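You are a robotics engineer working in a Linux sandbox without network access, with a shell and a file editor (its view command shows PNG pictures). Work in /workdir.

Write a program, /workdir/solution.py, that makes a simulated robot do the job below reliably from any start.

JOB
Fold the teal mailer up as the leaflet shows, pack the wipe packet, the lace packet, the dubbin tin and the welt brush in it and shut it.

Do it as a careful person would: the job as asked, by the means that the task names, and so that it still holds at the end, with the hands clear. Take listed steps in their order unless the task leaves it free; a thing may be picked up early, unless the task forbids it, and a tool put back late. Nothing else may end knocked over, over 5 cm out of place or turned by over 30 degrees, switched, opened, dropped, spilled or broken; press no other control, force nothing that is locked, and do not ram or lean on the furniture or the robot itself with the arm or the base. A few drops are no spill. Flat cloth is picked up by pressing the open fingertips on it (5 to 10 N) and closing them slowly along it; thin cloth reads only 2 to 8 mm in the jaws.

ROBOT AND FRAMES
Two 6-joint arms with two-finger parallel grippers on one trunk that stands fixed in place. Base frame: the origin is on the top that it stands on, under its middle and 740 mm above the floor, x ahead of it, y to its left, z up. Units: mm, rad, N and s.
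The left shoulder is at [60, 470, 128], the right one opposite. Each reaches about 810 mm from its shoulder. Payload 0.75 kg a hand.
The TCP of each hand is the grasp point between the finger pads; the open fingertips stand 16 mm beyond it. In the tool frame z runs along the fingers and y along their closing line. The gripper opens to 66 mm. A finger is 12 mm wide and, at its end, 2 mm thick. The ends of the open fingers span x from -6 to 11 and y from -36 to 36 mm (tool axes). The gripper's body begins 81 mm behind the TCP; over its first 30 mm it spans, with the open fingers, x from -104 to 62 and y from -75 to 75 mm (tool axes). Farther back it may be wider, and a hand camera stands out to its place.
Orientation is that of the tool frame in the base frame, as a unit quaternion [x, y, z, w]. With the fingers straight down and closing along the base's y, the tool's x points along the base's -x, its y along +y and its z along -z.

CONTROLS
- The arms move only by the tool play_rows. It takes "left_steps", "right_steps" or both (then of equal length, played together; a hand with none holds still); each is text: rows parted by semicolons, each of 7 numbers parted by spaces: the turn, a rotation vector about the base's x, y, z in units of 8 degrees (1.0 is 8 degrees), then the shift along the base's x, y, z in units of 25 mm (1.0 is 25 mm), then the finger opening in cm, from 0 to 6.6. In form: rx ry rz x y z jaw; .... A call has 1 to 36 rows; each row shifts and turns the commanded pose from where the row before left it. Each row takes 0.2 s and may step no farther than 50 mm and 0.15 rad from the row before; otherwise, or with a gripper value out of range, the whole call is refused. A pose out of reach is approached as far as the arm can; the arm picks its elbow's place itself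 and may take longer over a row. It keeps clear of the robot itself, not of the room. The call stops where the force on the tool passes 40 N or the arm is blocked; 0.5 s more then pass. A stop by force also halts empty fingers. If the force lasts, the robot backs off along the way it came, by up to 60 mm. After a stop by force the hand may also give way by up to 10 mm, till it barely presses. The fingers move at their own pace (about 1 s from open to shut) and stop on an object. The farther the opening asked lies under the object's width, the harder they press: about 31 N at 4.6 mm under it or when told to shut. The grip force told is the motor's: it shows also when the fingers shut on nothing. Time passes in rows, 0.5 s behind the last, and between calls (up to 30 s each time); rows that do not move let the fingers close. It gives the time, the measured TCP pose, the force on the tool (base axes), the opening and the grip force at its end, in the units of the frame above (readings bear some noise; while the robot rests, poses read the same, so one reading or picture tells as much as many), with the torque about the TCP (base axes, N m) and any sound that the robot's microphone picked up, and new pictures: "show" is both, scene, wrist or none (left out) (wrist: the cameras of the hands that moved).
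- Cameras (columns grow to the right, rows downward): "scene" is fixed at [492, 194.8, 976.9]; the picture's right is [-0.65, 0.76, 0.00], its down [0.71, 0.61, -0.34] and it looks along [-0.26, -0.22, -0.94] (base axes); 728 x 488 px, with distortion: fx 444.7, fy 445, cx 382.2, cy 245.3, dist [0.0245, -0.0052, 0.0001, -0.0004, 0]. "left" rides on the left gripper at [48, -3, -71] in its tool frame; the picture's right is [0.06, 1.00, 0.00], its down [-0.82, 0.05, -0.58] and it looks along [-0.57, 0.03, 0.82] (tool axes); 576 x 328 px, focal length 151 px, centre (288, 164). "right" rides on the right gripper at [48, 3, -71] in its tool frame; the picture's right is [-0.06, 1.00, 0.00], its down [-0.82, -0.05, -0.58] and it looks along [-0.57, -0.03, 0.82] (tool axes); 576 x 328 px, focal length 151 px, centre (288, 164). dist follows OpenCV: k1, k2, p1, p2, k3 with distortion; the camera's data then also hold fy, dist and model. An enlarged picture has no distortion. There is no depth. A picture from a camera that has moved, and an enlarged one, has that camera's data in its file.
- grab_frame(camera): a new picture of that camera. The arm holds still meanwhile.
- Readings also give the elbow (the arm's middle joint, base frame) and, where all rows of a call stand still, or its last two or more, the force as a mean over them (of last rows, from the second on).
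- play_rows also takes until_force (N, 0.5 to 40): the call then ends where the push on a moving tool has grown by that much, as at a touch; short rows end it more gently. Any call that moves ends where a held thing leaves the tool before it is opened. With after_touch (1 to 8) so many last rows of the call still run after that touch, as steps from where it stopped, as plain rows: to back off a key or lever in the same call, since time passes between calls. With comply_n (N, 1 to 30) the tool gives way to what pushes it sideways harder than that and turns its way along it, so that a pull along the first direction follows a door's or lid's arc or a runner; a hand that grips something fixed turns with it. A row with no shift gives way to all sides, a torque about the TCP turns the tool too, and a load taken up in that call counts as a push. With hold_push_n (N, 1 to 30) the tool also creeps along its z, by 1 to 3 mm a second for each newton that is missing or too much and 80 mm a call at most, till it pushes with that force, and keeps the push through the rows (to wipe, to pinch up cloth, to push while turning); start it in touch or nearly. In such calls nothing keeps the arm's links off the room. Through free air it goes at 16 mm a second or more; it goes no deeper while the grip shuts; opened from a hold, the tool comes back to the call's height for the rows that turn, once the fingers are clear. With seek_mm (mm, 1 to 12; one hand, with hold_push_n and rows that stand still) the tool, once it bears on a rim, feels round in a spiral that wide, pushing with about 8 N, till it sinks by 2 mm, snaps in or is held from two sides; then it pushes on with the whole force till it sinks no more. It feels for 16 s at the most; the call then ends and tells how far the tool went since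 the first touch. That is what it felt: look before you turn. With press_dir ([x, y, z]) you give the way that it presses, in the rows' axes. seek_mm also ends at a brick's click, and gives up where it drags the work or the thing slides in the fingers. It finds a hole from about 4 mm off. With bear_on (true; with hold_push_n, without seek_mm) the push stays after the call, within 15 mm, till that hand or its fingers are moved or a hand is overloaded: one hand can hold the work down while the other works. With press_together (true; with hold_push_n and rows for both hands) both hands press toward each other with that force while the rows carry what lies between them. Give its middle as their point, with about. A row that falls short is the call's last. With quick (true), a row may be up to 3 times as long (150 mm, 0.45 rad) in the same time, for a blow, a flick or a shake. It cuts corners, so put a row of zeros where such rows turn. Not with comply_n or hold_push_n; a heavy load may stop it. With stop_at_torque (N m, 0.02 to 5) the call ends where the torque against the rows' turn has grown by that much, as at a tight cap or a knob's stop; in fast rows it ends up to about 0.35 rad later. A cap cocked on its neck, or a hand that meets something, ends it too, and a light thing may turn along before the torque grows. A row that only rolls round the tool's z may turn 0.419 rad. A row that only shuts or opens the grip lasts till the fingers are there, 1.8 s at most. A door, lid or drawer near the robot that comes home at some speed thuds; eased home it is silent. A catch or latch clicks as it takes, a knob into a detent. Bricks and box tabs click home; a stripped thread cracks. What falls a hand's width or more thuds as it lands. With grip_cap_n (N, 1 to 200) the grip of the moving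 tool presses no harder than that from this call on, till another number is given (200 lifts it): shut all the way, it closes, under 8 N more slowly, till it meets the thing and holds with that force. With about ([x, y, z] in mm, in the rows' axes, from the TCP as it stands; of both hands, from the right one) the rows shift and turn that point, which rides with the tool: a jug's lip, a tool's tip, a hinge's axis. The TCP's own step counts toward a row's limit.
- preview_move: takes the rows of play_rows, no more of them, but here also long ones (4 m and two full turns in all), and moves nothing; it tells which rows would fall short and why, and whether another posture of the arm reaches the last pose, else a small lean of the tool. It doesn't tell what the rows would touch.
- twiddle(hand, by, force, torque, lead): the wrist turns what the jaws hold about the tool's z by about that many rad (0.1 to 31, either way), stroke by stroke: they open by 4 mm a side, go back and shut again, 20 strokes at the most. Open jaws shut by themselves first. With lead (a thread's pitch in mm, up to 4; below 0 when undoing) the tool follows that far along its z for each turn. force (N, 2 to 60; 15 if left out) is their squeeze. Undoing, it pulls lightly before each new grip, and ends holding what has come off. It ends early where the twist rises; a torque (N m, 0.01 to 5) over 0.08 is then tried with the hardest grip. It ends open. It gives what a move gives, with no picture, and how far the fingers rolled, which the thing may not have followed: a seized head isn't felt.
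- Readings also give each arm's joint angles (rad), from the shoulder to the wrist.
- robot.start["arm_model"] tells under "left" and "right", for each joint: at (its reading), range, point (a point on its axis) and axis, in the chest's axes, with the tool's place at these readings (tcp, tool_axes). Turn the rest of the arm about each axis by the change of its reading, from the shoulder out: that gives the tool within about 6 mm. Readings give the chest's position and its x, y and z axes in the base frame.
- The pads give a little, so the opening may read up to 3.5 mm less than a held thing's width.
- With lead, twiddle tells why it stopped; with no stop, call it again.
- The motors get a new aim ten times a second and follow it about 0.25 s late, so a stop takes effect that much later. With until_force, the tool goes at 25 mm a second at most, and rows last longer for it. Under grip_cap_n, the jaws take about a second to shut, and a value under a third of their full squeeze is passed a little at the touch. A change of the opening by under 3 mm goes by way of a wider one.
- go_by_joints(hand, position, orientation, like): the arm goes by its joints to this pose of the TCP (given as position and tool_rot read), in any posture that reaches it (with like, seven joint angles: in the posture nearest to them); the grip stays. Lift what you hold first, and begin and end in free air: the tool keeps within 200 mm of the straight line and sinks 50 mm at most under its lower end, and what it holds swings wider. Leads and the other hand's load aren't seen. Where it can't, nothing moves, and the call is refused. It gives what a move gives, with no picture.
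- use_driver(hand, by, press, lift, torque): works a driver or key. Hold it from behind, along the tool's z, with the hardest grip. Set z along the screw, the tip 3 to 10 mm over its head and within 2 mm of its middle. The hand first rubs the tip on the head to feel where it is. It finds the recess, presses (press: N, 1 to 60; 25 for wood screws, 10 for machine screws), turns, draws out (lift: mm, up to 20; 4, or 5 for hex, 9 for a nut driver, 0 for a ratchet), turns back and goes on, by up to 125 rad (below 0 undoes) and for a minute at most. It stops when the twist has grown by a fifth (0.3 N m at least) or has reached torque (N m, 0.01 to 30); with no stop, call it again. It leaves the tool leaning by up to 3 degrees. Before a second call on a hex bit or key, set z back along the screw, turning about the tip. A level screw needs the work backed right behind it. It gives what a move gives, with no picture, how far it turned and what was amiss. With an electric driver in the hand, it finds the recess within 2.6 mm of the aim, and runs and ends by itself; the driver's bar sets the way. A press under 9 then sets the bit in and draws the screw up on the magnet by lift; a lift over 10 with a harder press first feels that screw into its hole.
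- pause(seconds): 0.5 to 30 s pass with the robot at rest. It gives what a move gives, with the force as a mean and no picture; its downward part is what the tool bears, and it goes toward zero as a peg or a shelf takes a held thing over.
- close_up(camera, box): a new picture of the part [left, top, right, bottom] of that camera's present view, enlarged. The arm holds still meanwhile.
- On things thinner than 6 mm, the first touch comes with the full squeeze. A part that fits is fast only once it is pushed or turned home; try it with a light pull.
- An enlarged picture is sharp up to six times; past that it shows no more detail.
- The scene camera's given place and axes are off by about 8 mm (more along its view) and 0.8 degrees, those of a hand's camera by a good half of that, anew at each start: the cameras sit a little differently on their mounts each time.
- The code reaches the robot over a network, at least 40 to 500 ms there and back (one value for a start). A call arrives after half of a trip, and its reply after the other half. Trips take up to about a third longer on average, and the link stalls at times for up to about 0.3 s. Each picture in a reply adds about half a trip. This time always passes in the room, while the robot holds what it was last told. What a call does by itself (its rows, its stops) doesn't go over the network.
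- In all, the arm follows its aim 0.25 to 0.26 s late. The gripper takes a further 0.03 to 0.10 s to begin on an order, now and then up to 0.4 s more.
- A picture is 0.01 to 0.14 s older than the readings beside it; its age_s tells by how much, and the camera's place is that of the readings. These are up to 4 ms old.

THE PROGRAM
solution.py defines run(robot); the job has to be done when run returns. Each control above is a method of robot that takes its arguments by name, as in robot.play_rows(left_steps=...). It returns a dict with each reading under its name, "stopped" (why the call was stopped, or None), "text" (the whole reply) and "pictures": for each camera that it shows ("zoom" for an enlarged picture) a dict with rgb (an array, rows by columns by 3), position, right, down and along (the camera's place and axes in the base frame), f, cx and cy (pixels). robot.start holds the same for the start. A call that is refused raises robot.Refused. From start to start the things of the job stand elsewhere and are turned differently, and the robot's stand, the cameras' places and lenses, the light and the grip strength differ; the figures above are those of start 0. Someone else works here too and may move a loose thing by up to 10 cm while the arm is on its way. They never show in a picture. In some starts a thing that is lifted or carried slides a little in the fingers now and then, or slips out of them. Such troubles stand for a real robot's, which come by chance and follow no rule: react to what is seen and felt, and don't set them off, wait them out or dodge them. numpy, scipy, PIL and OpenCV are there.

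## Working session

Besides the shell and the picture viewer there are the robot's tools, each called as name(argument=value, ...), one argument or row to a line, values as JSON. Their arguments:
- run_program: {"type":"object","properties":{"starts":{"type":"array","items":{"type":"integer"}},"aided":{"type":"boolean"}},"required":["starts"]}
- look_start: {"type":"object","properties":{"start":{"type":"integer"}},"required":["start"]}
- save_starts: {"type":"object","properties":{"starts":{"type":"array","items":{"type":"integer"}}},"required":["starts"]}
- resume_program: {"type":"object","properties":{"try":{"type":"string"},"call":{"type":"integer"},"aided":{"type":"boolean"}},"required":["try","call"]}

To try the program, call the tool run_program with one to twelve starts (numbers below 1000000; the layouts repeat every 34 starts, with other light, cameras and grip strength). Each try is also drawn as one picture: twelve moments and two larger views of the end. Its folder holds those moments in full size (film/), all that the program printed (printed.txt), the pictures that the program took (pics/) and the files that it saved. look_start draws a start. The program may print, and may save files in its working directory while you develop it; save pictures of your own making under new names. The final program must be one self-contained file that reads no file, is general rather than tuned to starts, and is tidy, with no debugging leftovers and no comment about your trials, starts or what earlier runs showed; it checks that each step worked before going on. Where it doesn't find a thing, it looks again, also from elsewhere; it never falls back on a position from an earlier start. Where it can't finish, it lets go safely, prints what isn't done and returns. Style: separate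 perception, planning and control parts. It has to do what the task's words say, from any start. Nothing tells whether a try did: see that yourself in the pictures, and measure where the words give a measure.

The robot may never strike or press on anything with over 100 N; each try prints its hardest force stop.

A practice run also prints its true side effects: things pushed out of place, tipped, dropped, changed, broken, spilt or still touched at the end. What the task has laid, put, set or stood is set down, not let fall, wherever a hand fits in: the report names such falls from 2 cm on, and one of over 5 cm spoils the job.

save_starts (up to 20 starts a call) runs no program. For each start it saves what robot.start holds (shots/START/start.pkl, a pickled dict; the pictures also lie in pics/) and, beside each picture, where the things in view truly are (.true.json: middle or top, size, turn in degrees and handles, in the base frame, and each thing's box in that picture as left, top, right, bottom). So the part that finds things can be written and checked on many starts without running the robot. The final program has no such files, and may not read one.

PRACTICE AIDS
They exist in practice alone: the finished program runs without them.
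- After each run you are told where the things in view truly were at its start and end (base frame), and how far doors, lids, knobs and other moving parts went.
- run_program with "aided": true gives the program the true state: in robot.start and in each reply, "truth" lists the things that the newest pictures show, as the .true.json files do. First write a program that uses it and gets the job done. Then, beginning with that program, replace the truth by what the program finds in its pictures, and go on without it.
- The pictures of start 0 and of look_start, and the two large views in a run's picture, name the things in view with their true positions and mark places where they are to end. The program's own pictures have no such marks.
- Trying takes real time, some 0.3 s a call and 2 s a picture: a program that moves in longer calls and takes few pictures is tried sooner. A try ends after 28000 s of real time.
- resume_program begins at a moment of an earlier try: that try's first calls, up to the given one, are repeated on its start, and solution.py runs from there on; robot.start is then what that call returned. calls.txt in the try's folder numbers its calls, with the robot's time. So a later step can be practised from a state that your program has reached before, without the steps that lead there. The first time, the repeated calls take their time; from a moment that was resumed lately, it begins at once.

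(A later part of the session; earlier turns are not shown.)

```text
truly, parts that move: teal mailer right front ear turns from 90 (shut) to 0 (open) degrees: -0 at the start, -78.8 to 131.2 on the way, 89.5 at the end; teal mailer right wall top turns from 90 (shut) to 0 (open) degrees: 0 at the start, 0 to 97.8 on the way, 89 at the end; teal mailer right outer wall turns from 90 (shut) to 0 (open) degrees: -0 at the start, -0.2 to 90.4 on the way, 89.5 at the end; teal mailer right inner wall turns from 90 (shut) to 0 (open) degrees: 0 at the start, 0 to 100.4 on the way, 90.3 at the end; teal mailer front wall turns from 90 (shut) to 0 (open) degrees: 0 at the start, 0 to 161.9 on the way, 86.9 at the end; teal mailer left front ear turns from 90 (shut) to 0 (open) degrees: -0 at the start, -78.8 to 142.7 on the way, 89.5 at the end; teal mailer right back ear turns from 90 (shut) to 0 (open) degrees: 0 at the start, 0 to 90 on the way, 89.5 at the end; teal mailer back wall turns from 90 (shut) to 0 (open) degrees: -0 at the start, -0.3 to 88.8 on the way, 84.1 at the end

start 16: the program ran to its end; ended at 1045 s after 614 calls; force stops 0; side effects: none; picture: runs/069_start16/film.png
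truly, at the start (base frame, mm): teal mailer middle [207.0, 59.0, 2.0], turned 118.0 degrees; wipe packet middle [160.0, 342.0, 9.0], turned -99.0 degrees; teal mailer inside top [203.0, 57.0, 3.0], turned 118.0 degrees; lace packet middle [214.0, 489.0, 9.0], turned -102.0 degrees; dubbin tin middle [289.0, -224.0, 9.0], turned -122.0 degrees; welt brush middle [97.0, -250.0, 10.0], turned -26.0 degrees; teal mailer right front ear middle [227.0, 207.0, 2.0], turned to -0.0 degrees (shut 90.0, open 0.0); teal mailer front wall middle [285.0, 101.0, 2.0], turned to 0.0 degrees (shut 90.0, open 0.0); teal mailer right inner wall middle [114.0, 231.0, 2.0], turned to 0.0 degrees (shut 90.0, open 0.0); teal mailer right wall top middle [129.0, 202.0, 2.0], turned to 0.0 degrees (shut 90.0, open 0.0); teal mailer right outer wall middle [146.0, 172.0, 2.0], turned to -0.0 degrees (shut 90.0, open 0.0); teal mailer left inner wall middle [300.0, -114.0, 2.0], turned to 0.0 degrees (shut 90.0, open 0.0); teal mailer left wall top middle [284.0, -85.0, 2.0], turned to 0.0 degrees (shut 90.0, open 0.0)
truly, at the end (base frame, mm): teal mailer middle [173.0, 2.0, 2.0], turned 90.0 degrees; wipe packet middle [168.0, -26.0, 12.0], turned 0.0 degrees; teal mailer inside top [169.0, 2.0, 3.0], turned 90.0 degrees; lace packet middle [168.0, 32.0, 12.0], turned -180.0 degrees; dubbin tin middle [169.0, -28.0, 29.0], turned -137.0 degrees; welt brush middle [168.0, 33.0, 30.0], turned 0.0 degrees; teal mailer left lid wing middle [103.0, -108.0, 120.0], turned to 1.0 degrees (shut 90.0, open 0.0); teal mailer right lid wing middle [102.0, 111.0, 120.0], turned to 0.5 degrees (shut 90.0, open 0.0); teal mailer left wall top middle [174.0, -93.0, 63.0], turned to 79.3 degrees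 (shut 90.0, open 0.0); teal mailer right wall top middle [173.0, 97.0, 63.0], turned to 80.0 degrees (shut 90.0, open 0.0); teal mailer left outer wall middle [174.0, -96.0, 32.0], turned to 89.6 degrees (shut 90.0, open 0.0); teal mailer left front ear middle [209.0, -93.0, 32.0], turned to 89.5 degrees (shut 90.0, open 0.0); teal mailer right outer wall middle [173.0, 101.0, 32.0], turned to 89.6 degrees (shut 90.0, open 0.0); teal mailer right front ear middle [208.0, 98.0, 32.0], turned to 89.5 degrees (shut 90.0, open 0.0); teal mailer left inner wall middle [174.0, -89.0, 34.0], turned to 99.9 degrees (shut 90.0, open 0.0); teal mailer right inner wall middle [173.0, 94.0, 34.0], turned to 99.2 degrees (shut 90.0, open 0.0)
truly, parts that move: teal mailer right front ear turns from 90 (shut) to 0 (open) degrees: -0 at the start, -77.3 to 141.1 on the way, 89.5 at the end; teal mailer front wall turns from 90 (shut) to 0 (open) degrees: 0 at the start, 0 to 161.1 on the way, 86 at the end; teal mailer right inner wall turns from 90 (shut) to 0 (open) degrees: 0 at the start, 0 to 110.4 on the way, 99.2 at the end; teal mailer right wall top turns from 90 (shut) to 0 (open) degrees: 0 at the start, 0 to 92.3 on the way, 80 at the end; teal mailer right outer wall turns from 90 (shut) to 0 (open) degrees: -0 at the start, -0.1 to 90 on the way, 89.6 at the end; teal mailer left inner wall turns from 90 (shut) to 0 (open) degrees: 0 at the start, 0 to 111 on the way, 99.9 at the end; teal mailer left wall top turns from 90 (shut) to 0 (open) degrees: 0 at the start, 0 to 84.4 on the way, 79.3 at the end; teal mailer right back ear turns from 90 (shut) to 0 (open) degrees: 0 at the start, 0 to 89.7 on the way, 89.5 at the end

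start 30: the program ran to its end; ended at 964 s after 645 calls; force stops 0; side effects: none; picture: runs/069_start30/film.png
truly, at the start (base frame, mm): teal mailer middle [271.0, -25.0, 2.0], turned 67.0 degrees; wipe packet middle [193.0, 244.0, 9.0], turned -153.0 degrees; teal mailer inside top [267.0, -24.0, 3.0], turned 67.0 degrees; lace packet middle [270.0, 376.0, 9.0], turned -27.0 degrees; dubbin tin middle [50.0, -204.0, 9.0], turned -74.0 degrees; welt brush middle [192.0, -307.0, 10.0], turned -14.0 degrees; teal mailer left front ear middle [305.0, -171.0, 2.0], turned to -0.0 degrees (shut 90.0, open 0.0); teal mailer right inner wall middle [347.0, 156.0, 2.0], turned to 0.0 degrees (shut 90.0, open 0.0); teal mailer right wall top middle [334.0, 125.0, 2.0], turned to 0.0 degrees (shut 90.0, open 0.0); teal mailer front wall middle [353.0, -60.0, 2.0], turned to 0.0 degrees (shut 90.0, open 0.0); teal mailer right outer wall middle [321.0, 94.0, 2.0], turned to -0.0 degrees (shut 90.0, open 0.0); teal mailer right back ear middle [237.0, 121.0, 2.0], turned to 0.0 degrees (shut 90.0, open 0.0); teal mailer left outer wall middle [220.0, -144.0, 2.0], turned to -0.0 degrees (shut 90.0, open 0.0); teal mailer left wall top middle [207.0, -175.0, 2.0], turned to 0.0 degrees (shut 90.0, open 0.0); teal mailer right front ear middle [399.0, 52.0, 2.0], turned to -0.0 degrees (shut 90.0, open 0.0); teal mailer left inner wall middle [194.0, -206.0, 2.0], turned to 0.0 degrees (shut 90.0, open 0.0)
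truly, at the end (base frame, mm): teal mailer middle [172.0, -3.0, 2.0], turned 85.0 degrees; wipe packet middle [166.0, -34.0, 12.0], turned 175.0 degrees; teal mailer inside top [168.0, -3.0, 3.0], turned 85.0 degrees; lace packet middle [170.0, 26.0, 12.0], turned -5.0 degrees; welt brush middle [169.0, 26.0, 30.0], turned -4.0 degrees; teal mailer right wall top middle [181.0, 92.0, 63.0], turned to 88.9 degrees (shut 90.0, open 0.0); teal mailer left wall top middle [164.0, -98.0, 63.0], turned to 88.6 degrees (shut 90.0, open 0.0); teal mailer right outer wall middle [181.0, 95.0, 32.0], turned to 89.5 degrees (shut 90.0, open 0.0); teal mailer right back ear middle [145.0, 95.0, 33.0], turned to 89.5 degrees (shut 90.0, open 0.0); teal mailer left front ear middle [199.0, -101.0, 33.0], turned to 89.5 degrees (shut 90.0, open 0.0); teal mailer right front ear middle [216.0, 88.0, 33.0], turned to 89.5 degrees (shut 90.0, open 0.0); teal mailer left outer wall middle [163.0, -102.0, 32.0], turned to 89.5 degrees (shut 90.0, open 0.0); teal mailer right inner wall middle [181.0, 88.0, 33.0], turned to 90.5 degrees (shut 90.0, open 0.0); teal mailer left inner wall middle [164.0, -94.0, 33.0], turned to 90.8 degrees (shut 90.0, open 0.0); teal mailer left lid wing middle [157.0, -90.0, 37.0], turned to 89.0 degrees (shut 90.0, open 0.0); teal mailer left back ear middle [128.0, -95.0, 33.0], turned to 89.5 degrees (shut 90.0, open 0.0)
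truly, parts that move: teal mailer left front ear turns from 90 (shut) to 0 (open) degrees: -0 at the start, -76.7 to 141.9 on the way, 89.5 at the end; teal mailer right inner wall turns from 90 (shut) to 0 (open) degrees: 0 at the start, 0 to 110.2 on the way, 90.5 at the end; teal mailer right wall top turns from 90 (shut) to 0 (open) degrees: 0 at the start, 0 to 97.4 on the way, 88.9 at the end; teal mailer front wall turns from 90 (shut) to 0 (open) degrees: 0 at the start, 0 to 161 on the way, 85.4 at the end; teal mailer right outer wall turns from 90 (shut) to 0 (open) degrees: -0 at the start, -0 to 90 on the way, 89.5 at the end; teal mailer right back ear turns from 90 (shut) to 0 (open) degrees: 0 at the start, 0 to 89.7 on the way, 89.5 at the end; teal mailer left outer wall turns from 90 (shut) to 0 (open) degrees: -0 at the start, -0 to 90 on the way, 89.5 at the end; teal mailer left wall top turns from 90 (shut) to 0 (open) degrees: 0 at the start, 0 to 88.7 on the way, 88.6 at the end

start 31: the program ran to its end; ended at 1144 s after 606 calls; force stops 0; side effects: none; picture: runs/069_start31/film.png
truly, at the start (base frame, mm): teal mailer middle [232.0, 52.0, 2.0], turned 77.0 degrees; wipe packet middle [196.0, 391.0, 9.0], turned -129.0 degrees; teal mailer inside top [228.0, 53.0, 3.0], turned 77.0 degrees; lace packet middle [307.0, 376.0, 9.0], turned 51.0 degrees; dubbin tin middle [240.0, -291.0, 9.0], turned 13.0 degrees; welt brush middle [123.0, -341.0, 10.0], turned 153.0 degrees; teal mailer left front ear middle [290.0, -86.0, 2.0], turned to -0.0 degrees (shut 90.0, open 0.0); teal mailer right front ear middle [346.0, 150.0, 2.0], turned to -0.0 degrees (shut 90.0, open 0.0); teal mailer front wall middle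 [319.0, 32.0, 2.0], turned to 0.0 degrees (shut 90.0, open 0.0); teal mailer right inner wall middle [277.0, 243.0, 2.0], turned to 0.0 degrees (shut 90.0, open 0.0); teal mailer right wall top middle [269.0, 211.0, 2.0], turned to 0.0 degrees (shut 90.0, open 0.0); teal mailer right outer wall middle [262.0, 178.0, 2.0], turned to -0.0 degrees (shut 90.0, open 0.0); teal mailer left outer wall middle [203.0, -73.0, 2.0], turned to -0.0 degrees (shut 90.0, open 0.0); teal mailer left wall top middle [195.0, -106.0, 2.0], turned to 0.0 degrees (shut 90.0, open 0.0); teal mailer left inner wall middle [187.0, -139.0, 2.0], turned to 0.0 degrees (shut 90.0, open 0.0); teal mailer right back ear middle [174.0, 190.0, 2.0], turned to 0.0 degrees (shut 90.0, open 0.0)
truly, at the end (base frame, mm): teal mailer middle [176.0, -1.0, 2.0], turned 91.0 degrees; wipe packet middle [171.0, -32.0, 12.0], turned -179.0 degrees; teal mailer inside top [172.0, -1.0, 3.0], turned 91.0 degrees; lace packet middle [172.0, 28.0, 12.0], turned 1.0 degrees; dubbin tin middle [168.0, -32.0, 29.0], turned -2.0 degrees; welt brush middle [169.0, 28.0, 30.0], turned -179.0 degrees; teal mailer right lid wing middle [103.0, 108.0, 120.0], turned to 0.5 degrees (shut 90.0, open 0.0); teal mailer left lid wing middle [105.0, -111.0, 120.0], turned to 1.0 degrees (shut 90.0, open 0.0); teal mailer right wall top middle [175.0, 95.0, 63.0], turned to 81.0 degrees (shut 90.0, open 0.0); teal mailer left wall top middle [176.0, -96.0, 63.0], turned to 79.9 degrees (shut 90.0, open 0.0); teal mailer right outer wall middle [175.0, 98.0, 32.0], turned to 89.6 degrees (shut 90.0, open 0.0); teal mailer left outer wall middle [177.0, -99.0, 32.0], turned to 89.6 degrees (shut 90.0, open 0.0); teal mailer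 right front ear middle [210.0, 95.0, 33.0], turned to 89.5 degrees (shut 90.0, open 0.0); teal mailer left front ear middle [211.0, -95.0, 33.0], turned to 89.5 degrees (shut 90.0, open 0.0); teal mailer right inner wall middle [175.0, 91.0, 34.0], turned to 98.3 degrees (shut 90.0, open 0.0); teal mailer left inner wall middle [176.0, -92.0, 34.0], turned to 99.3 degrees (shut 90.0, open 0.0)
truly, parts that move: teal mailer left front ear turns from 90 (shut) to 0 (open) degrees: -0 at the start, -76.8 to 132.5 on the way, 89.5 at the end; teal mailer right front ear turns from 90 (shut) to 0 (open) degrees: -0 at the start, -76.8 to 132.9 on the way, 89.5 at the end; teal mailer front wall turns from 90 (shut) to 0 (open) degrees: 0 at the start, 0 to 160.9 on the way, 85.8 at the end; teal mailer right inner wall turns from 90 (shut) to 0 (open) degrees: 0 at the start, 0 to 103.8 on the way, 98.3 at the end; teal mailer right wall top turns from 90 (shut) to 0 (open) degrees: 0 at the start, 0 to 91.4 on the way, 81 at the end; teal mailer right outer wall turns from 90 (shut) to 0 (open) degrees: -0 at the start, -0 to 90.2 on the way, 89.6 at the end; teal mailer left outer wall turns from 90 (shut) to 0 (open) degrees: -0 at the start, -0 to 90 on the way, 89.6 at the end; teal mailer left wall top turns from 90 (shut) to 0 (open) degrees: 0 at the start, 0 to 87.4 on the way, 79.9 at the end

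start 2: the program ran to its end; ended at 734 s after 519 calls; force stops 0; side effects: none; picture: runs/069_start2/film.png
truly, at the start (base frame, mm): teal mailer middle [213.0, 105.0, 2.0], turned 89.0 degrees; wipe packet middle [5.0, 303.0, 9.0], turned -147.0 degrees; teal mailer inside top [209.0, 105.0, 3.0], turned 89.0 degrees; lace packet middle [230.0, 488.0, 9.0], turned 103.0 degrees; dubbin tin middle [295.0, -185.0, 9.0], turned 44.0 degrees; welt brush middle [23.0, -152.0, 10.0], turned -140.0 degrees; teal mailer right inner wall middle [217.0, 301.0, 2.0], turned to 0.0 degrees (shut 90.0, open 0.0); teal mailer right wall top middle [216.0, 268.0, 2.0], turned to 0.0 degrees (shut 90.0, open 0.0); teal mailer right front ear middle [303.0, 225.0, 2.0], turned to -0.0 degrees (shut 90.0, open 0.0); teal mailer right outer wall middle [215.0, 234.0, 2.0], turned to -0.0 degrees (shut 90.0, open 0.0); teal mailer right back ear middle [127.0, 228.0, 2.0], turned to 0.0 degrees (shut 90.0, open 0.0); teal mailer front wall middle [302.0, 104.0, 2.0], turned to 0.0 degrees (shut 90.0, open 0.0); teal mailer right lid wing middle [37.0, 218.0, 2.0], turned to 0.0 degrees (shut 90.0, open 0.0)
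truly, at the end (base frame, mm): teal mailer middle [218.0, -223.0, 2.0], turned 49.0 degrees; wipe packet middle [169.0, -30.0, 9.0], turned -1.0 degrees; teal mailer inside top [215.0, -220.0, 3.0], turned 49.0 degrees; lace packet middle [230.0, 488.0, 9.0], turned 103.0 degrees; dubbin tin middle [303.0, -341.0, 9.0], turned 29.0 degrees; welt brush middle [22.0, -260.0, 10.0], turned -1.0 degrees; teal mailer tuck flap middle [158.0, -172.0, 203.0], turned to 0.0 degrees (shut 90.0, open 0.0); teal mailer front wall middle [265.0, -263.0, 32.0], turned to 84.6 degrees (shut 90.0, open 0.0); teal mailer right lid wing middle [235.0, -94.0, 120.0], turned to 1.3 degrees (shut 90.0, open 0.0); teal mailer right front ear middle [307.0, -174.0, 33.0], turned to 89.5 degrees (shut 90.0, open 0.0); teal mailer lid middle [164.0, -177.0, 119.0], turned to 1.3 degrees (shut 90.0, open 0.0); teal mailer right wall top middle [279.0, -151.0, 63.0], turned to 80.7 degrees (shut 90.0, open 0.0); leaflet middle [-212.0, 87.0, 133.0], turned 86.0 degrees; teal mailer right inner wall middle [277.0, -154.0, 34.0], turned to 98.5 degrees (shut 90.0, open 0.0); teal mailer right outer wall middle [282.0, -148.0, 32.0], turned to 89.6 degrees (shut 90.0, open 0.0); teal mailer left lid wing middle [93.0, -260.0, 120.0], turned to 1.0 degrees (shut 90.0, open 0.0)
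truly, parts that move: teal mailer right inner wall turns from 90 (shut) to 0 (open) degrees: 0 at the start, 0 to 109.1 on the way, 98.5 at the end; teal mailer right wall top turns from 90 (shut) to 0 (open) degrees: 0 at the start, 0 to 98.1 on the way, 80.7 at the end; teal mailer right front ear turns from 90 (shut) to 0 (open) degrees: -0 at the start, -76.4 to 132.1 on the way, 89.5 at the end; teal mailer right outer wall turns from 90 (shut) to 0 (open) degrees: -0 at the start, -0 to 89.9 on the way, 89.6 at the end; teal mailer right back ear turns from 90 (shut) to 0 (open) degrees: 0 at the start, 0 to 89.7 on the way, 89.5 at the end; teal mailer front wall turns from 90 (shut) to 0 (open) degrees: 0 at the start, 0 to 160.9 on the way, 84.6 at the end; teal mailer right lid wing turns from 90 (shut) to 0 (open) degrees: 0 at the start, 0 to 1.4 on the way, 1.3 at the end; teal mailer back wall turns from 90 (shut) to 0 (open) degrees: -0 at the start, -0.5 to 89.8 on the way, 83.5 at the end

start 3: the program ran to its end; ended at 1108 s after 667 calls; force stops 3, the hardest at 50 N; side effects: none; picture: runs/069_start3/film.png
truly, at the start (base frame, mm): teal mailer middle [362.0, 10.0, 2.0], turned 106.0 degrees; wipe packet middle [382.0, 429.0, 9.0], turned 127.0 degrees; teal mailer inside top [358.0, 9.0, 3.0], turned 106.0 degrees; lace packet middle [366.0, 320.0, 9.0], turned 166.0 degrees; dubbin tin middle [418.0, -331.0, 9.0], turned 132.0 degrees; welt brush middle [201.0, -234.0, 10.0], turned -21.0 degrees; teal mailer right inner wall middle [307.0, 198.0, 2.0], turned to 0.0 degrees (shut 90.0, open 0.0); teal mailer right wall top middle [316.0, 166.0, 2.0], turned to 0.0 degrees (shut 90.0, open 0.0); teal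 mailer right front ear middle [413.0, 151.0, 2.0], turned to -0.0 degrees (shut 90.0, open 0.0); teal mailer right outer wall middle [326.0, 134.0, 2.0], turned to -0.0 degrees (shut 90.0, open 0.0); teal mailer right back ear middle [244.0, 101.0, 2.0], turned to 0.0 degrees (shut 90.0, open 0.0); teal mailer left back ear middle [311.0, -131.0, 2.0], turned to 0.0 degrees (shut 90.0, open 0.0); teal mailer left lid wing middle [222.0, -145.0, 2.0], turned to 0.0 degrees (shut 90.0, open 0.0); teal mailer back wall middle [276.0, -15.0, 2.0], turned to -0.0 degrees (shut 90.0, open 0.0); teal mailer lid middle [192.0, -40.0, 2.0], turned to -0.0 degrees (shut 90.0, open 0.0); teal mailer front wall middle [448.0, 35.0, 2.0], turned to 0.0 degrees (shut 90.0, open 0.0)
truly, at the end (base frame, mm): teal mailer middle [182.0, 2.0, 2.0], turned 82.0 degrees; wipe packet middle [171.0, -28.0, 12.0], turned 172.0 degrees; teal mailer inside top [178.0, 2.0, 3.0], turned 82.0 degrees; lace packet middle [180.0, 33.0, 12.0], turned 172.0 degrees; teal mailer left lid wing middle [161.0, -84.0, 88.0], turned to 87.7 degrees (shut 90.0, open 0.0); teal mailer right lid wing middle [186.0, 90.0, 88.0], turned to 87.7 degrees (shut 90.0, open 0.0); teal mailer left wall top middle [168.0, -93.0, 63.0], turned to 88.7 degrees (shut 90.0, open 0.0); teal mailer right wall top middle [195.0, 96.0, 63.0], turned to 89.2 degrees (shut 90.0, open 0.0); teal mailer left outer wall middle [168.0, -96.0, 32.0], turned to 89.5 degrees (shut 90.0, open 0.0); teal mailer left front ear middle [203.0, -97.0, 33.0], turned to 89.5 degrees (shut 90.0, open 0.0); teal mailer right outer wall middle [196.0, 99.0, 32.0], turned to 89.5 degrees (shut 90.0, open 0.0); teal mailer left inner wall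 middle [169.0, -89.0, 33.0], turned to 90.6 degrees (shut 90.0, open 0.0); teal mailer right front ear middle [230.0, 91.0, 33.0], turned to 89.5 degrees (shut 90.0, open 0.0); teal mailer right inner wall middle [195.0, 92.0, 33.0], turned to 90.2 degrees (shut 90.0, open 0.0); teal mailer left back ear middle [133.0, -87.0, 33.0], turned to 89.5 degrees (shut 90.0, open 0.0); teal mailer tuck flap middle [224.0, -4.0, 141.0], turned to 50.7 degrees (shut 90.0, open 0.0)
truly, parts that move: teal mailer right inner wall turns from 90 (shut) to 0 (open) degrees: 0 at the start, 0 to 104.1 on the way, 90.2 at the end; teal mailer right wall top turns from 90 (shut) to 0 (open) degrees: 0 at the start, 0 to 97.5 on the way, 89.2 at the end; teal mailer right front ear turns from 90 (shut) to 0 (open) degrees: -0 at the start, -77.2 to 130.3 on the way, 89.5 at the end; teal mailer right outer wall turns from 90 (shut) to 0 (open) degrees: -0 at the start, -0 to 90.4 on the way, 89.5 at the end; teal mailer right back ear turns from 90 (shut) to 0 (open) degrees: 0 at the start, 0 to 90 on the way, 89.6 at the end; teal mailer left back ear turns from 90 (shut) to 0 (open) degrees: 0 at the start, 0 to 93.1 on the way, 89.5 at the end; teal mailer left lid wing turns from 90 (shut) to 0 (open) degrees: 0 at the start, -0.9 to 94.3 on the way, 87.7 at the end; teal mailer back wall turns from 90 (shut) to 0 (open) degrees: -0 at the start, -0.4 to 89.6 on the way, 84.1 at the end

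start 11: the program ran to its end; ended at 1043 s after 630 calls; force stops 0; side effects: none; picture: runs/069_start11/film.png
truly, at the start (base frame, mm): teal mailer middle [226.0, -10.0, 2.0], turned 98.0 degrees; wipe packet middle [164.0, 296.0, 9.0], turned 151.0 degrees; teal mailer inside top [222.0, -10.0, 3.0], turned 98.0 degrees; lace packet middle [350.0, 288.0, 9.0], turned 75.0 degrees; dubbin tin middle [258.0, -305.0, 9.0], turned -168.0 degrees; welt brush middle [63.0, -318.0, 10.0], turned 14.0 degrees; teal mailer right front ear middle [297.0, 122.0, 2.0], turned to -0.0 degrees (shut 90.0, open 0.0); teal mailer left inner wall middle [253.0, -204.0, 2.0], turned to 0.0 degrees (shut 90.0, open 0.0); teal mailer left wall top middle [248.0, -171.0, 2.0], turned to 0.0 degrees (shut 90.0, open 0.0); teal mailer left front ear middle [330.0, -118.0, 2.0], turned to -0.0 degrees (shut 90.0, open 0.0); teal mailer right wall top middle [204.0, 152.0, 2.0], turned to 0.0 degrees (shut 90.0, open 0.0); teal mailer left outer wall middle [244.0, -137.0, 2.0], turned to -0.0 degrees (shut 90.0, open 0.0); teal mailer right outer wall middle [208.0, 118.0, 2.0], turned to -0.0 degrees (shut 90.0, open 0.0); teal mailer right inner wall middle [199.0, 185.0, 2.0], turned to 0.0 degrees (shut 90.0, open 0.0); teal mailer front wall middle [314.0, 3.0, 2.0], turned to 0.0 degrees (shut 90.0, open 0.0); teal mailer left back ear middle [155.0, -142.0, 2.0], turned to 0.0 degrees (shut 90.0, open 0.0)
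truly, at the end (base frame, mm): teal mailer middle [177.0, 0.0, 2.0], turned 89.0 degrees; wipe packet middle [173.0, -29.0, 12.0], turned 179.0 degrees; teal mailer right lid wing middle [171.0, 88.0, 88.0], turned to 87.6 degrees (shut 90.0, open 0.0); teal mailer left lid wing middle [167.0, -87.0, 88.0], turned to 87.6 degrees (shut 90.0, open 0.0); teal mailer right wall top middle [179.0, 96.0, 63.0], turned to 88.8 degrees (shut 90.0, open 0.0); teal mailer left wall top middle [175.0, -95.0, 63.0], turned to 88.5 degrees (shut 90.0, open 0.0); teal mailer right outer wall middle [179.0, 99.0, 32.0], turned to 89.5 degrees (shut 90.0, open 0.0); teal mailer right front ear middle [214.0, 95.0, 33.0], turned to 89.5 degrees (shut 90.0, open 0.0); teal mailer left outer wall middle [175.0, -98.0, 32.0], turned to 89.5 degrees (shut 90.0, open 0.0); teal mailer right inner wall middle [179.0, 92.0, 33.0], turned to 90.5 degrees (shut 90.0, open 0.0); teal mailer left inner wall middle [175.0, -91.0, 33.0], turned to 90.8 degrees (shut 90.0, open 0.0); teal mailer right back ear middle [143.0, 96.0, 33.0], turned to 89.5 degrees (shut 90.0, open 0.0); teal mailer left back ear middle [139.0, -94.0, 33.0], turned to 89.5 degrees (shut 90.0, open 0.0); teal mailer tuck flap middle [219.0, -1.0, 139.0], turned to 55.9 degrees (shut 90.0, open 0.0); teal mailer lid middle [152.0, 1.0, 103.0], turned to 50.4 degrees (shut 90.0, open 0.0); teal mailer front wall middle [239.0, -1.0, 32.0], turned to 85.4 degrees (shut 90.0, open 0.0)
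truly, parts that move: teal mailer right front ear turns from 90 (shut) to 0 (open) degrees: -0 at the start, -76 to 147.2 on the way, 89.5 at the end; teal mailer left inner wall turns from 90 (shut) to 0 (open) degrees: 0 at the start, 0 to 111.1 on the way, 90.8 at the end; teal mailer left wall top turns from 90 (shut) to 0 (open) degrees: 0 at the start, 0 to 88.6 on the way, 88.5 at the end; teal mailer left front ear turns from 90 (shut) to 0 (open) degrees: -0 at the start, -76 to 131.4 on the way, 89.5 at the end; teal mailer right wall top turns from 90 (shut) to 0 (open) degrees: 0 at the start, 0 to 96 on the way, 88.8 at the end; teal mailer left outer wall turns from 90 (shut) to 0 (open) degrees: -0 at the start, -0 to 90 on the way, 89.5 at the end; teal mailer right outer wall turns from 90 (shut) to 0 (open) degrees: -0 at the start, -0.1 to 90.3 on the way, 89.5 at the end; teal mailer right inner wall turns from 90 (shut) to 0 (open) degrees: 0 at the start, 0 to 108.5 on the way, 90.5 at the end

start 23: the program ran to its end; ended at 1241 s after 643 calls; force stops 3, the hardest at 51 N; side effects: none; picture: runs/069_start23/film.png
truly, at the start (base frame, mm): teal mailer middle [228.0, 7.0, 2.0], turned 88.0 degrees; wipe packet middle [173.0, 325.0, 9.0], turned 32.0 degrees; teal mailer inside top [224.0, 7.0, 3.0], turned 88.0 degrees; lace packet middle [69.0, 249.0, 9.0], turned -11.0 degrees; dubbin tin middle [171.0, -372.0, 9.0], turned -29.0 degrees; welt brush middle [247.0, -301.0, 10.0], turned 85.0 degrees; teal mailer left front ear middle [313.0, -117.0, 2.0], turned to -0.0 degrees (shut 90.0, open 0.0); teal mailer right front ear middle [320.0, 125.0, 2.0], turned to -0.0 degrees (shut 90.0, open 0.0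); teal mailer left inner wall middle [222.0, -190.0, 2.0], turned to 0.0 degrees (shut 90.0, open 0.0); teal mailer front wall middle [317.0, 4.0, 2.0], turned to 0.0 degrees (shut 90.0, open 0.0); teal mailer left wall top middle [223.0, -156.0, 2.0], turned to 0.0 degrees (shut 90.0, open 0.0); teal mailer left outer wall middle [224.0, -122.0, 2.0], turned to -0.0 degrees (shut 90.0, open 0.0); teal mailer right outer wall middle [232.0, 135.0, 2.0], turned to -0.0 degrees (shut 90.0, open 0.0); teal mailer right wall top middle [233.0, 169.0, 2.0], turned to 0.0 degrees (shut 90.0, open 0.0); teal mailer right inner wall middle [234.0, 203.0, 2.0], turned to 0.0 degrees (shut 90.0, open 0.0); teal mailer right back ear middle [143.0, 130.0, 2.0], turned to 0.0 degrees (shut 90.0, open 0.0)
truly, at the end (base frame, mm): teal mailer middle [194.0, 0.0, 2.0], turned 79.0 degrees; wipe packet middle [183.0, -27.0, 12.0], turned -11.0 degrees; lace packet middle [192.0, 32.0, 12.0], turned -10.0 degrees; teal mailer right lid wing middle [202.0, 89.0, 90.0], turned to 87.4 degrees (shut 90.0, open 0.0); teal mailer left lid wing middle [168.0, -84.0, 90.0], turned to 87.3 degrees (shut 90.0, open 0.0); teal mailer left wall top middle [176.0, -93.0, 63.0], turned to 89.0 degrees (shut 90.0, open 0.0); teal mailer right wall top middle [212.0, 94.0, 63.0], turned to 89.3 degrees (shut 90.0, open 0.0); teal mailer left outer wall middle [175.0, -96.0, 32.0], turned to 89.5 degrees (shut 90.0, open 0.0); teal mailer right outer wall middle [213.0, 97.0, 32.0], turned to 89.5 degrees (shut 90.0, open 0.0); teal mailer left inner wall middle [176.0, -89.0, 33.0], turned to 90.3 degrees (shut 90.0, open 0.0); teal mailer right inner wall middle [211.0, 90.0, 33.0], turned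 to 90.0 degrees (shut 90.0, open 0.0); teal mailer right front ear middle [246.0, 87.0, 33.0], turned to 89.5 degrees (shut 90.0, open 0.0); teal mailer left back ear middle [140.0, -86.0, 33.0], turned to 89.5 degrees (shut 90.0, open 0.0); teal mailer tuck flap middle [232.0, -7.0, 143.0], turned to 56.2 degrees (shut 90.0, open 0.0); teal mailer lid middle [168.0, 5.0, 105.0], turned to 48.1 degrees (shut 90.0, open 0.0); teal mailer front wall middle [254.0, -11.0, 32.0], turned to 85.8 degrees (shut 90.0, open 0.0)
truly, parts that move: teal mailer left front ear turns from 90 (shut) to 0 (open) degrees: -0 at the start, -76.1 to 142.7 on the way, 89.5 at the end; teal mailer right front ear turns from 90 (shut) to 0 (open) degrees: -0 at the start, -76.1 to 130.1 on the way, 89.5 at the end; teal mailer left inner wall turns from 90 (shut) to 0 (open) degrees: 0 at the start, 0 to 111.1 on the way, 90.3 at the end; teal mailer front wall turns from 90 (shut) to 0 (open) degrees: 0 at the start, 0 to 160.8 on the way, 85.8 at the end; teal mailer left wall top turns from 90 (shut) to 0 (open) degrees: 0 at the start, 0 to 89.2 on the way, 89 at the end; teal mailer left outer wall turns from 90 (shut) to 0 (open) degrees: -0 at the start, -0 to 90.2 on the way, 89.5 at the end; teal mailer right outer wall turns from 90 (shut) to 0 (open) degrees: -0 at the start, -0 to 89.9 on the way, 89.5 at the end; teal mailer right wall top turns from 90 (shut) to 0 (open) degrees: 0 at the start, -0.1 to 97.5 on the way, 89.3 at the end
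```

```bash
cd /workdir; for d in runs/069_*; do echo "== $d"; grep -vE "^ |^STEP|^END" $d/log.txt | cut -c1-150; done
```

```text
== runs/069_start0
fold the wings in: the wings are not inside
fold the wings in: the wings are not inside
fold the wings in: the wings are not inside
GAVE UP at 17 fold the wings in
== runs/069_start11
fold the wings in: the wings are not inside
fold the wings in: the left hand cannot reach [272.  86. 104.]
fold the wings in: the left hand cannot reach [272.  86. 104.]
GAVE UP at 17 fold the wings in
== runs/069_start16
fold the wings in: stopped in row 13 (right hand): the arm was blocked (upper arm on something outside); the commanded pose is now the measured one
while backing off: stopped in row 4 (right hand): the arm was blocked (upper arm on something outside); the commanded pose is now the measured one
fold the wings in: stopped in row 13 (right hand): the arm was blocked (upper arm on something outside); the commanded pose is now the measured one
while backing off: stopped in row 4 (right hand): the arm was blocked (upper arm on something outside); the commanded pose is now the measured one
fold the wings in: stopped in row 13 (right hand): the arm was blocked (upper arm on something outside); the commanded pose is now the measured one
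while backing off: stopped in row 4 (right hand): the arm was blocked (upper arm on something outside); the commanded pose is now the measured one
GAVE UP at 17 fold the wings in
== runs/069_start2
pack the lace packet: the mailer does not look as expected
pack the lace packet: the mailer does not look as expected
pack the lace packet: the mailer does not look as expected
GAVE UP at 13 pack the lace packet
== runs/069_start23
shut the lid: stopped in row 5 (left hand): the force on the tool passed its limit at 51 N (the readings are from after the stop); the commanded pose 
shut the lid: stopped in row 5 (left hand): the force on the tool passed its limit at 46 N (the readings are from after the stop); the commanded pose 
shut the lid: stopped in row 5 (left hand): the force on the tool passed its limit at 46 N (the readings are from after the stop); the commanded pose 
GAVE UP at 18 shut the lid
== runs/069_start3
pack the lace packet: stopped in row 16 (left hand): the held thing left the tool; the commanded pose is now the measured one
pack the lace packet: the lace packet is not where it was
shut the lid: stopped in row 2 (left hand): the force on the tool passed its limit at 43 N (the readings are from after the stop); the commanded pose 
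shut the lid: stopped in row 1 (left hand): the force on the tool passed its limit at 40 N (the readings are from after the stop); the commanded pose 
shut the lid: stopped in row 5 (left hand): the force on the tool passed its limit at 50 N (the readings are from after the stop); the commanded pose 
GAVE UP at 18 shut the lid
== runs/069_start30
DONE #645 back=84 bear+=90 bear-=90 front=85 fear+=90 fear-=90 inner+=90 inner-=91 lid=98 outer+=90 outer-=90 top+=89 top-=89 tuck=81 wing+=89 wing-=8
== runs/069_start31
fold the wings in: stopped in row 12 (right hand): the arm was blocked (upper arm on something outside); the commanded pose is now the measured one
while backing off: stopped in row 4 (right hand): the arm was blocked (upper arm on something outside); the commanded pose is now the measured one
fold the wings in: stopped in row 12 (right hand): the arm was blocked (upper arm on something outside); the commanded pose is now the measured one
while backing off: stopped in row 4 (right hand): the arm was blocked (upper arm on something outside); the commanded pose is now the measured one
fold the wings in: stopped in row 12 (right hand): the arm was blocked (upper arm on something outside); the commanded pose is now the measured one
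while backing off: stopped in row 4 (right hand): the arm was blocked (upper arm on something outside); the commanded pose is now the measured one
GAVE UP at 17 fold the wings in
== runs/069_start7
pack the lace packet: stopped in row 1 (left hand): the force on the tool passed its limit at 40 N (the readings are from after the stop); the command
while backing off: stopped in row 1 (left hand): the force on the tool changed by as much as was asked; the commanded pose now lies on the row's line,
pack the lace packet: the mailer does not look as expected
pack the lace packet: the mailer does not look as expected
GAVE UP at 13 pack the lace packet
== runs/069_start8
shut the lid: stopped in row 1 (left hand): the force on the tool passed its limit at 40 N (the readings are from after the stop); the commanded pose 
shut the lid: stopped in row 5 (left hand): the force on the tool passed its limit at 48 N (the readings are from after the stop); the commanded pose 
shut the lid: stopped in row 5 (left hand): the force on the tool passed its limit at 44 N (the readings are from after the stop); the commanded pose 
GAVE UP at 18 shut the lid
```

```bash
cd /workdir && tools/sl 069 0 17 . 30; echo; tools/sl 069 11 17 LOOK 30; echo;  tools/sl 069 16 17 . 6; echo; tools/sl 069 23 17 LOOK 30;  tools/sl 069 23 18 . 12; echo; tools/sl 069 3 18 . 12; echo; tools/sl 069 30 18 . 40
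```

```text
STEP 17 fold the wings in #575 t995
 LOOK42 #578 (171 -0 0) err(0.5 -3.1 -0.7) agree 0.87 lid=-0/-1 tuck=55/58 wing+=-1/0 wing-=-0/1
 fold_wings:1802 #583 l(-72 120 139) e(2 -0 1) F(1 -0 -2) w40 r(-74 -121 138) e(0 -0 0) F(-0 2 0) w40
 fold_wings:1803 #584 l(-73 120 141) e(1 -1 3) F(0 -1 1) w2 r(-74 -120 138) e(0 0 -0) F(-0 2 1) w2 | (172 3 2) 1  wing-=-0
 fold_wings:1807 #585 l(-22 111 131) e(-0 -0 2) F(-2 1 4) w2 r(-20 -110 128) e(2 1 -1) F(-1 -1 3) w2 | (172 5 3) 2 1 inner+=91 inner-=91 top+=88 top-=88 wing+=46 wing-=42
 fold_wings:1808 #586 l(-16 85 130) e(-1 0 1) F(-2 4 5) w2 r(-13 -84 127) e(2 1 -1) F(-3 -1 2) w2 | (172 4 4) 2 2 lid=23 wing+=95 wing-=93
 fold_wings:1809 #587 l(11 84 99) e(1 -1 1) F(-2 4 5) w2 r(11 -84 97) e(2 0 -2) F(-4 -4 1) w2 | (171 3 2) 1 
 fold_wings:1810 #588 l(9 87 97) e(-0 -0 -1) F(4 -4 -3) w14 r(10 -87 97) e(0 1 -1) F(3 4 -2) w14 wing+=88 wing-=87
 fold_wings:1811 #589 l(51 141 161) e(1 0 -1) F(3 -2 0) w14 r(51 -139 161) e(1 2 -1) F(4 1 -0) w14
 LOOK43 #597 (171 -1 0) err(0.1 -3.8 -0.6) agree 0.88 lid=48/49 tuck=59/58 top+=81/88 inner+=99/91 wing+=70/88 top-=81/88 inner-=99/91 wing-=80/87
fold the wings in: the wings are not inside
 release:1452 #598 l(20 252 189) e(-1 1 -1) F(1 -1 0) w66 lid=49
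 swing_up:1462 #601 l(20 250 187) e(-0 0 -3) F(0 0 2) w66
 release:1452 #602 r(19 -249 189) e(-1 1 -1) F(1 1 1) w66
 swing_up:1462 #605 r(20 -251 188) e(0 -1 -2) F(1 -0 1) w66
 LOOK44 #608 (171 -1 0) err(0.2 -3.9 -0.7) agree 0.88 lid=48/49 tuck=59/58 top+=81/88 inner+=99/91 wing+=70/88 top-=81/88 inner-=99/91 wing-=80/87
 fold_wings:1802 #613 l(10 99 96) e(-0 -0 -1) F(0 -1 1) w40 r(11 -93 97) e(-0 0 1) F(-3 -3 1) w40
 fold_wings:1803 #614 l(3 90 99) e(-8 -9 2) F(-2 -10 1) w6 r(2 -84 99) e(-10 9 3) F(-2 9 -0) w3 | (163 6 5) 1 2
 fold_wings:1808 #615 l(-12 85 124) e(1 -0 -4) F(-2 1 1) w2 r(-12 -85 125) e(1 -0 -2) F(-3 -1 1) w2 | (188 4 20) 2 18 lid=37 wing+=94 wing-=92
 fold_wings:1809 #616 l(14 86 95) e(3 1 -2) F(-1 2 3) w2 r(15 -84 98) e(4 1 1) F(-1 -2 6) w2 | (184 3 12) 2 10 lid=56
 fold_wings:1810 #617 l(11 88 95) e(-0 0 -2) F(3 -4 -2) w14 r(12 -87 96) e(1 0 -1) F(4 3 -3) w14 | (173 1 2) 2  lid=49 wing+=87 wing-=87
 fold_wings:1811 #618 l(53 142 161) e(1 1 -0) F(3 -2 -0) w14 r(53 -141 160) e(1 0 -1) F(3 2 0) w14
 LOOK45 #623 (174 -3 1) err(0.7 -3.6 -0.6) agree 0.88 lid=48/49 tuck=59/58 top+=81/88 inner+=99/91 wing+=70/87 top-=81/88 inner-=99/91 wing-=80/87
fold the wings in: the wings are not inside
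 release:1452 #624 l(21 252 190) e(-1 1 -0) F(2 -1 1) w66
 swing_up:1462 #627 l(20 249 188) e(-0 -1 -2) F(0 1 2) w66
 release:1452 #628 r(12 -249 189) e(-1 -1 -1) F(1 1 0) w66
 swing_up:1462 #631 r(19 -249 188) e(-1 1 -2) F(-0 0 2) w66
 LOOK46 #634 (174 -3 1) err(0.7 -3.5 -0.6) agree 0.88 lid=48/49 tuck=59/58 top+=81/88 inner+=99/91 wing+=70/87 top-=81/88 inner-=100/91 wing-=80/87
 fold_wings:1802 #639 l(10 98 98) e(0 -0 1) F(-2 2 1) w40 r(11 -94 95) e(0 -1 -1) F(1 1 0) w40

 LOOK43 #581 (173 -1 0) err(-5.1 -1.9 0.3) agree 0.87 lid=-2/-1 tuck=57/59 wing+=-1/0 wing-=0/1
 LOOK44 #600 (173 -2 -1) err(-4.4 -1.6 0.2) agree 0.91 lid=49/50 tuck=56/56 top+=81/89 inner+=99/90 wing+=89/88 top-=81/88 inner-=99/91 wing-=71/88
 LOOK45 #611 (173 -2 -1) err(-4.4 -1.6 0.1) agree 0.91 lid=49/50 tuck=56/56 top+=81/89 inner+=99/90 wing+=89/88 top-=81/88 inner-=99/91 wing-=70/88
 LOOK46 #622 (173 -2 -1) err(-4.3 -1.7 0.1) agree 0.91 lid=49/50 tuck=56/56 top+=81/89 inner+=99/90 wing+=89/88 top-=81/88 inner-=99/91 wing-=70/88

STEP 17 fold the wings in #576 t972
 LOOK41 #579 (173 2 -0) err(-0.3 -0.3 -0.2) agree 0.88 lid=1/1 tuck=55/57 wing+=0/0 wing-=-0/1
  STOP stopped in row 13 (right hand): the arm was blocked (upper arm on some
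 fold_wings:1802 #580 l(-46 182 186) e(0 0 0) F(-1 2 -1) w40 r(-26 -187 181) e(0 0 0) F(0 -0 -1) w40
fold the wings in: stopped in row 13 (right hand): the arm was blocked (upper arm on something outside); the commanded pose is now the measured one
 release:1452 #581 l(-46 181 188) e(0 -1 2) F(1 1 -1) w54

 LOOK40 #573 (170 3 -0) err(-1.4 -0.2 -0.3) agree 0.74 lid=1/1 tuck=53/56 wing+=-0/0 wing-=-1/1
 LOOK41 #592 (171 2 -0) err(-0.7 -0.3 -0.0) agree 0.76 lid=48/48 tuck=57/56 top+=81/89 inner+=99/90 wing+=83/87 top-=81/89 inner-=99/90 wing-=90/87
STEP 18 shut the lid #592 t1129
 LOOK42 #595 (171 2 0) err(-0.6 -0.3 0.0) agree 0.76 lid=48/48 tuck=57/56 top+=81/89 inner+=99/90 wing+=83/87 top-=81/89 inner-=99/90 wing-=90/87
 shut_lid:1821 #600 l(-68 60 7) e(-2 -2 1) F(-4 -5 3) w0 lid=48
  STOP stopped in row 5 (left hand): the force on the tool passed its limit a
 shut_lid:1822 #601 l(-66 61 8) e(0 0 0) F(0 -0 -1) w0 | (175 2 2) -1 
shut the lid: stopped in row 5 (left hand): the force on the tool passed its limit at 51 N (the readings are from after the stop); the commanded pose is now the measured one
 release:1452 #602 l(-65 59 9) e(1 -1 2) F(1 0 -2) w14 | (179 2 2) -3 
 swing_up:1462 #605 l(21 250 190) e(1 0 0) F(-1 -1 -1) w66
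 release:1452 #606 r(17 -248 192) e(1 1 3) F(-0 -0 -1) w65
 swing_up:1462 #609 r(19 -250 188) e(-1 -0 -2) F(1 -1 2) w65
 LOOK43 #612 (178 1 -3) err(-1.3 -0.8 -0.3) agree 0.76 lid=48/48 tuck=57/56 top+=81/89 inner+=99/90 wing+=81/87 top-=81/89 inner-=99/90 wing-=90/87
 shut_lid:1821 #617 l(-67 60 7) e(-1 -2 1) F(-3 -7 3) w0

STEP 18 shut the lid #620 t1022
 LOOK46 #623 (165 0 -1) err(-0.8 -2.8 0.2) agree 0.90 lid=50/27 tuck=52/51 top+=81/89 inner+=99/90 wing+=88/88 top-=82/89 inner-=101/91 wing-=82/88
 shut_lid:1821 #628 l(-68 61 8) e(-2 -1 2) F(-7 25 27) w0 lid=51
  STOP stopped in row 2 (left hand): the force on the tool passed its limit a
 shut_lid:1822 #629 l(-66 62 8) e(0 0 0) F(1 2 -1) w0 | (169 3 2) -2 
shut the lid: stopped in row 2 (left hand): the force on the tool passed its limit at 43 N (the readings are from after the stop); the commanded pose is now the measured one
 release:1452 #630 l(-66 60 10) e(0 -2 2) F(-1 0 -2) w14 | (171 3 2) -3 
 swing_up:1462 #633 l(20 249 190) e(0 -1 0) F(-1 -1 -3) w66
 release:1452 #634 r(24 -249 192) e(-0 0 0) F(1 -0 -1) w66
 swing_up:1462 #637 r(20 -251 189) e(0 -1 -1) F(1 -0 1) w66
 LOOK47 #640 (170 0 -3) err(-0.6 -2.5 -0.1) agree 0.89 lid=50/51 tuck=52/51 top+=81/89 inner+=99/90 wing+=88/88 top-=82/89 inner-=101/91 wing-=80/88
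  STOP stopped in row 1 (left hand): the force on the tool passed its limit a

STEP 18 shut the lid #607 t904
 LOOK46 #610 (162 -5 -2) err(-5.7 0.2 0.5) agree 0.93 lid=50/27 tuck=55/55 top+=81/89 inner+=99/90 wing+=88/88 top-=82/89 inner-=100/91 wing-=90/88
 shut_lid:1821 #615 l(-64 63 7) e(2 1 1) F(-3 5 7) w0 | (169 -5 2) -2  lid=51
 shut_lid:1822 #616 l(-64 61 6) e(1 -1 4) F(-3 2 30) w0 | (170 -5 2) -3 
 shut_lid:1823 #621 r(21 48 142) e(-1 1 1) F(-0 2 -1) w47 tuck=57
  follow(0 -0 -3) #623 r(24 48 134) e(1 -2 -2) F(1 1 3) w47 lid=53
  follow(-0 0 -2) #624 r(27 49 131) e(2 -1 2) F(-0 -3 2) w44 lid=55 tuck=66
  follow(-2 0 -3) #627 r(26 49 126) e(2 -1 -0) F(4 0 3) w42 tuck=79
  follow(-2 0 -3) #628 r(24 51 121) e(-1 1 1) F(2 -3 2) w39 lid=58 tuck=97
  follow(-2 0 -4) #629 r(27 49 112) e(1 -1 -1) F(1 -4 2) w36 | (169 -5 2) -3  lid=60 tuck=106
  follow(-2 1 -3) #630 r(28 49 108) e(2 -1 1) F(1 -4 2) w34 lid=62 tuck=111
  follow(-2 1 -4) #631 r(31 50 99) e(0 -0 -0) F(3 -4 2) w34 lid=68 tuck=113
  follow(-2 1 -3) #632 r(31 50 91) e(-3 -0 -0) F(3 -2 0) w38 lid=72
  follow(-2 0 -3) #634 r(35 50 83) e(-2 -0 -0) F(2 -0 1) w39 | (168 -6 2) -4  lid=76 tuck=109
  follow(-1 0 -3) #635 r(37 50 78) e(-1 -0 1) F(0 -2 2) w35 lid=80
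 shut_lid:1826 #636 r(50 49 83) e(-5 -1 -3) F(-1 3 2) w57 | (172 -4 2) -5  lid=85 tuck=90
 shut_lid:1827 #637 r(52 49 64) e(-6 -1 0) F(-1 4 17) w56 lid=98 tuck=80
 shut_lid:1828 #638 r(58 50 133) e(0 0 -1) F(-0 1 -1) w56 | (172 -3 2) -5 
 shut_lid:1829 #639 l(-73 134 89) e(7 2 -3) F(0 -3 -0) w0
 LOOK47 #645 (167 -3 -5) err(-5.2 -0.4 -0.2) agree 0.84 lid=90/98 tuck=100/81 top+=81/89 inner+=99/90 wing+=32/89 top-=82/89 inner-=100/91 wing-=63/88
DONE #645 back=84 bear+=90 bear-=90 front=85 fear+=90 fear-=90 inner+=90 inner-=91 lid=98 outer+=90 outer-=90 top+=89 top-=89 tuck=81 wing+=89 wing-=88
END t=964 real=1505=102
```

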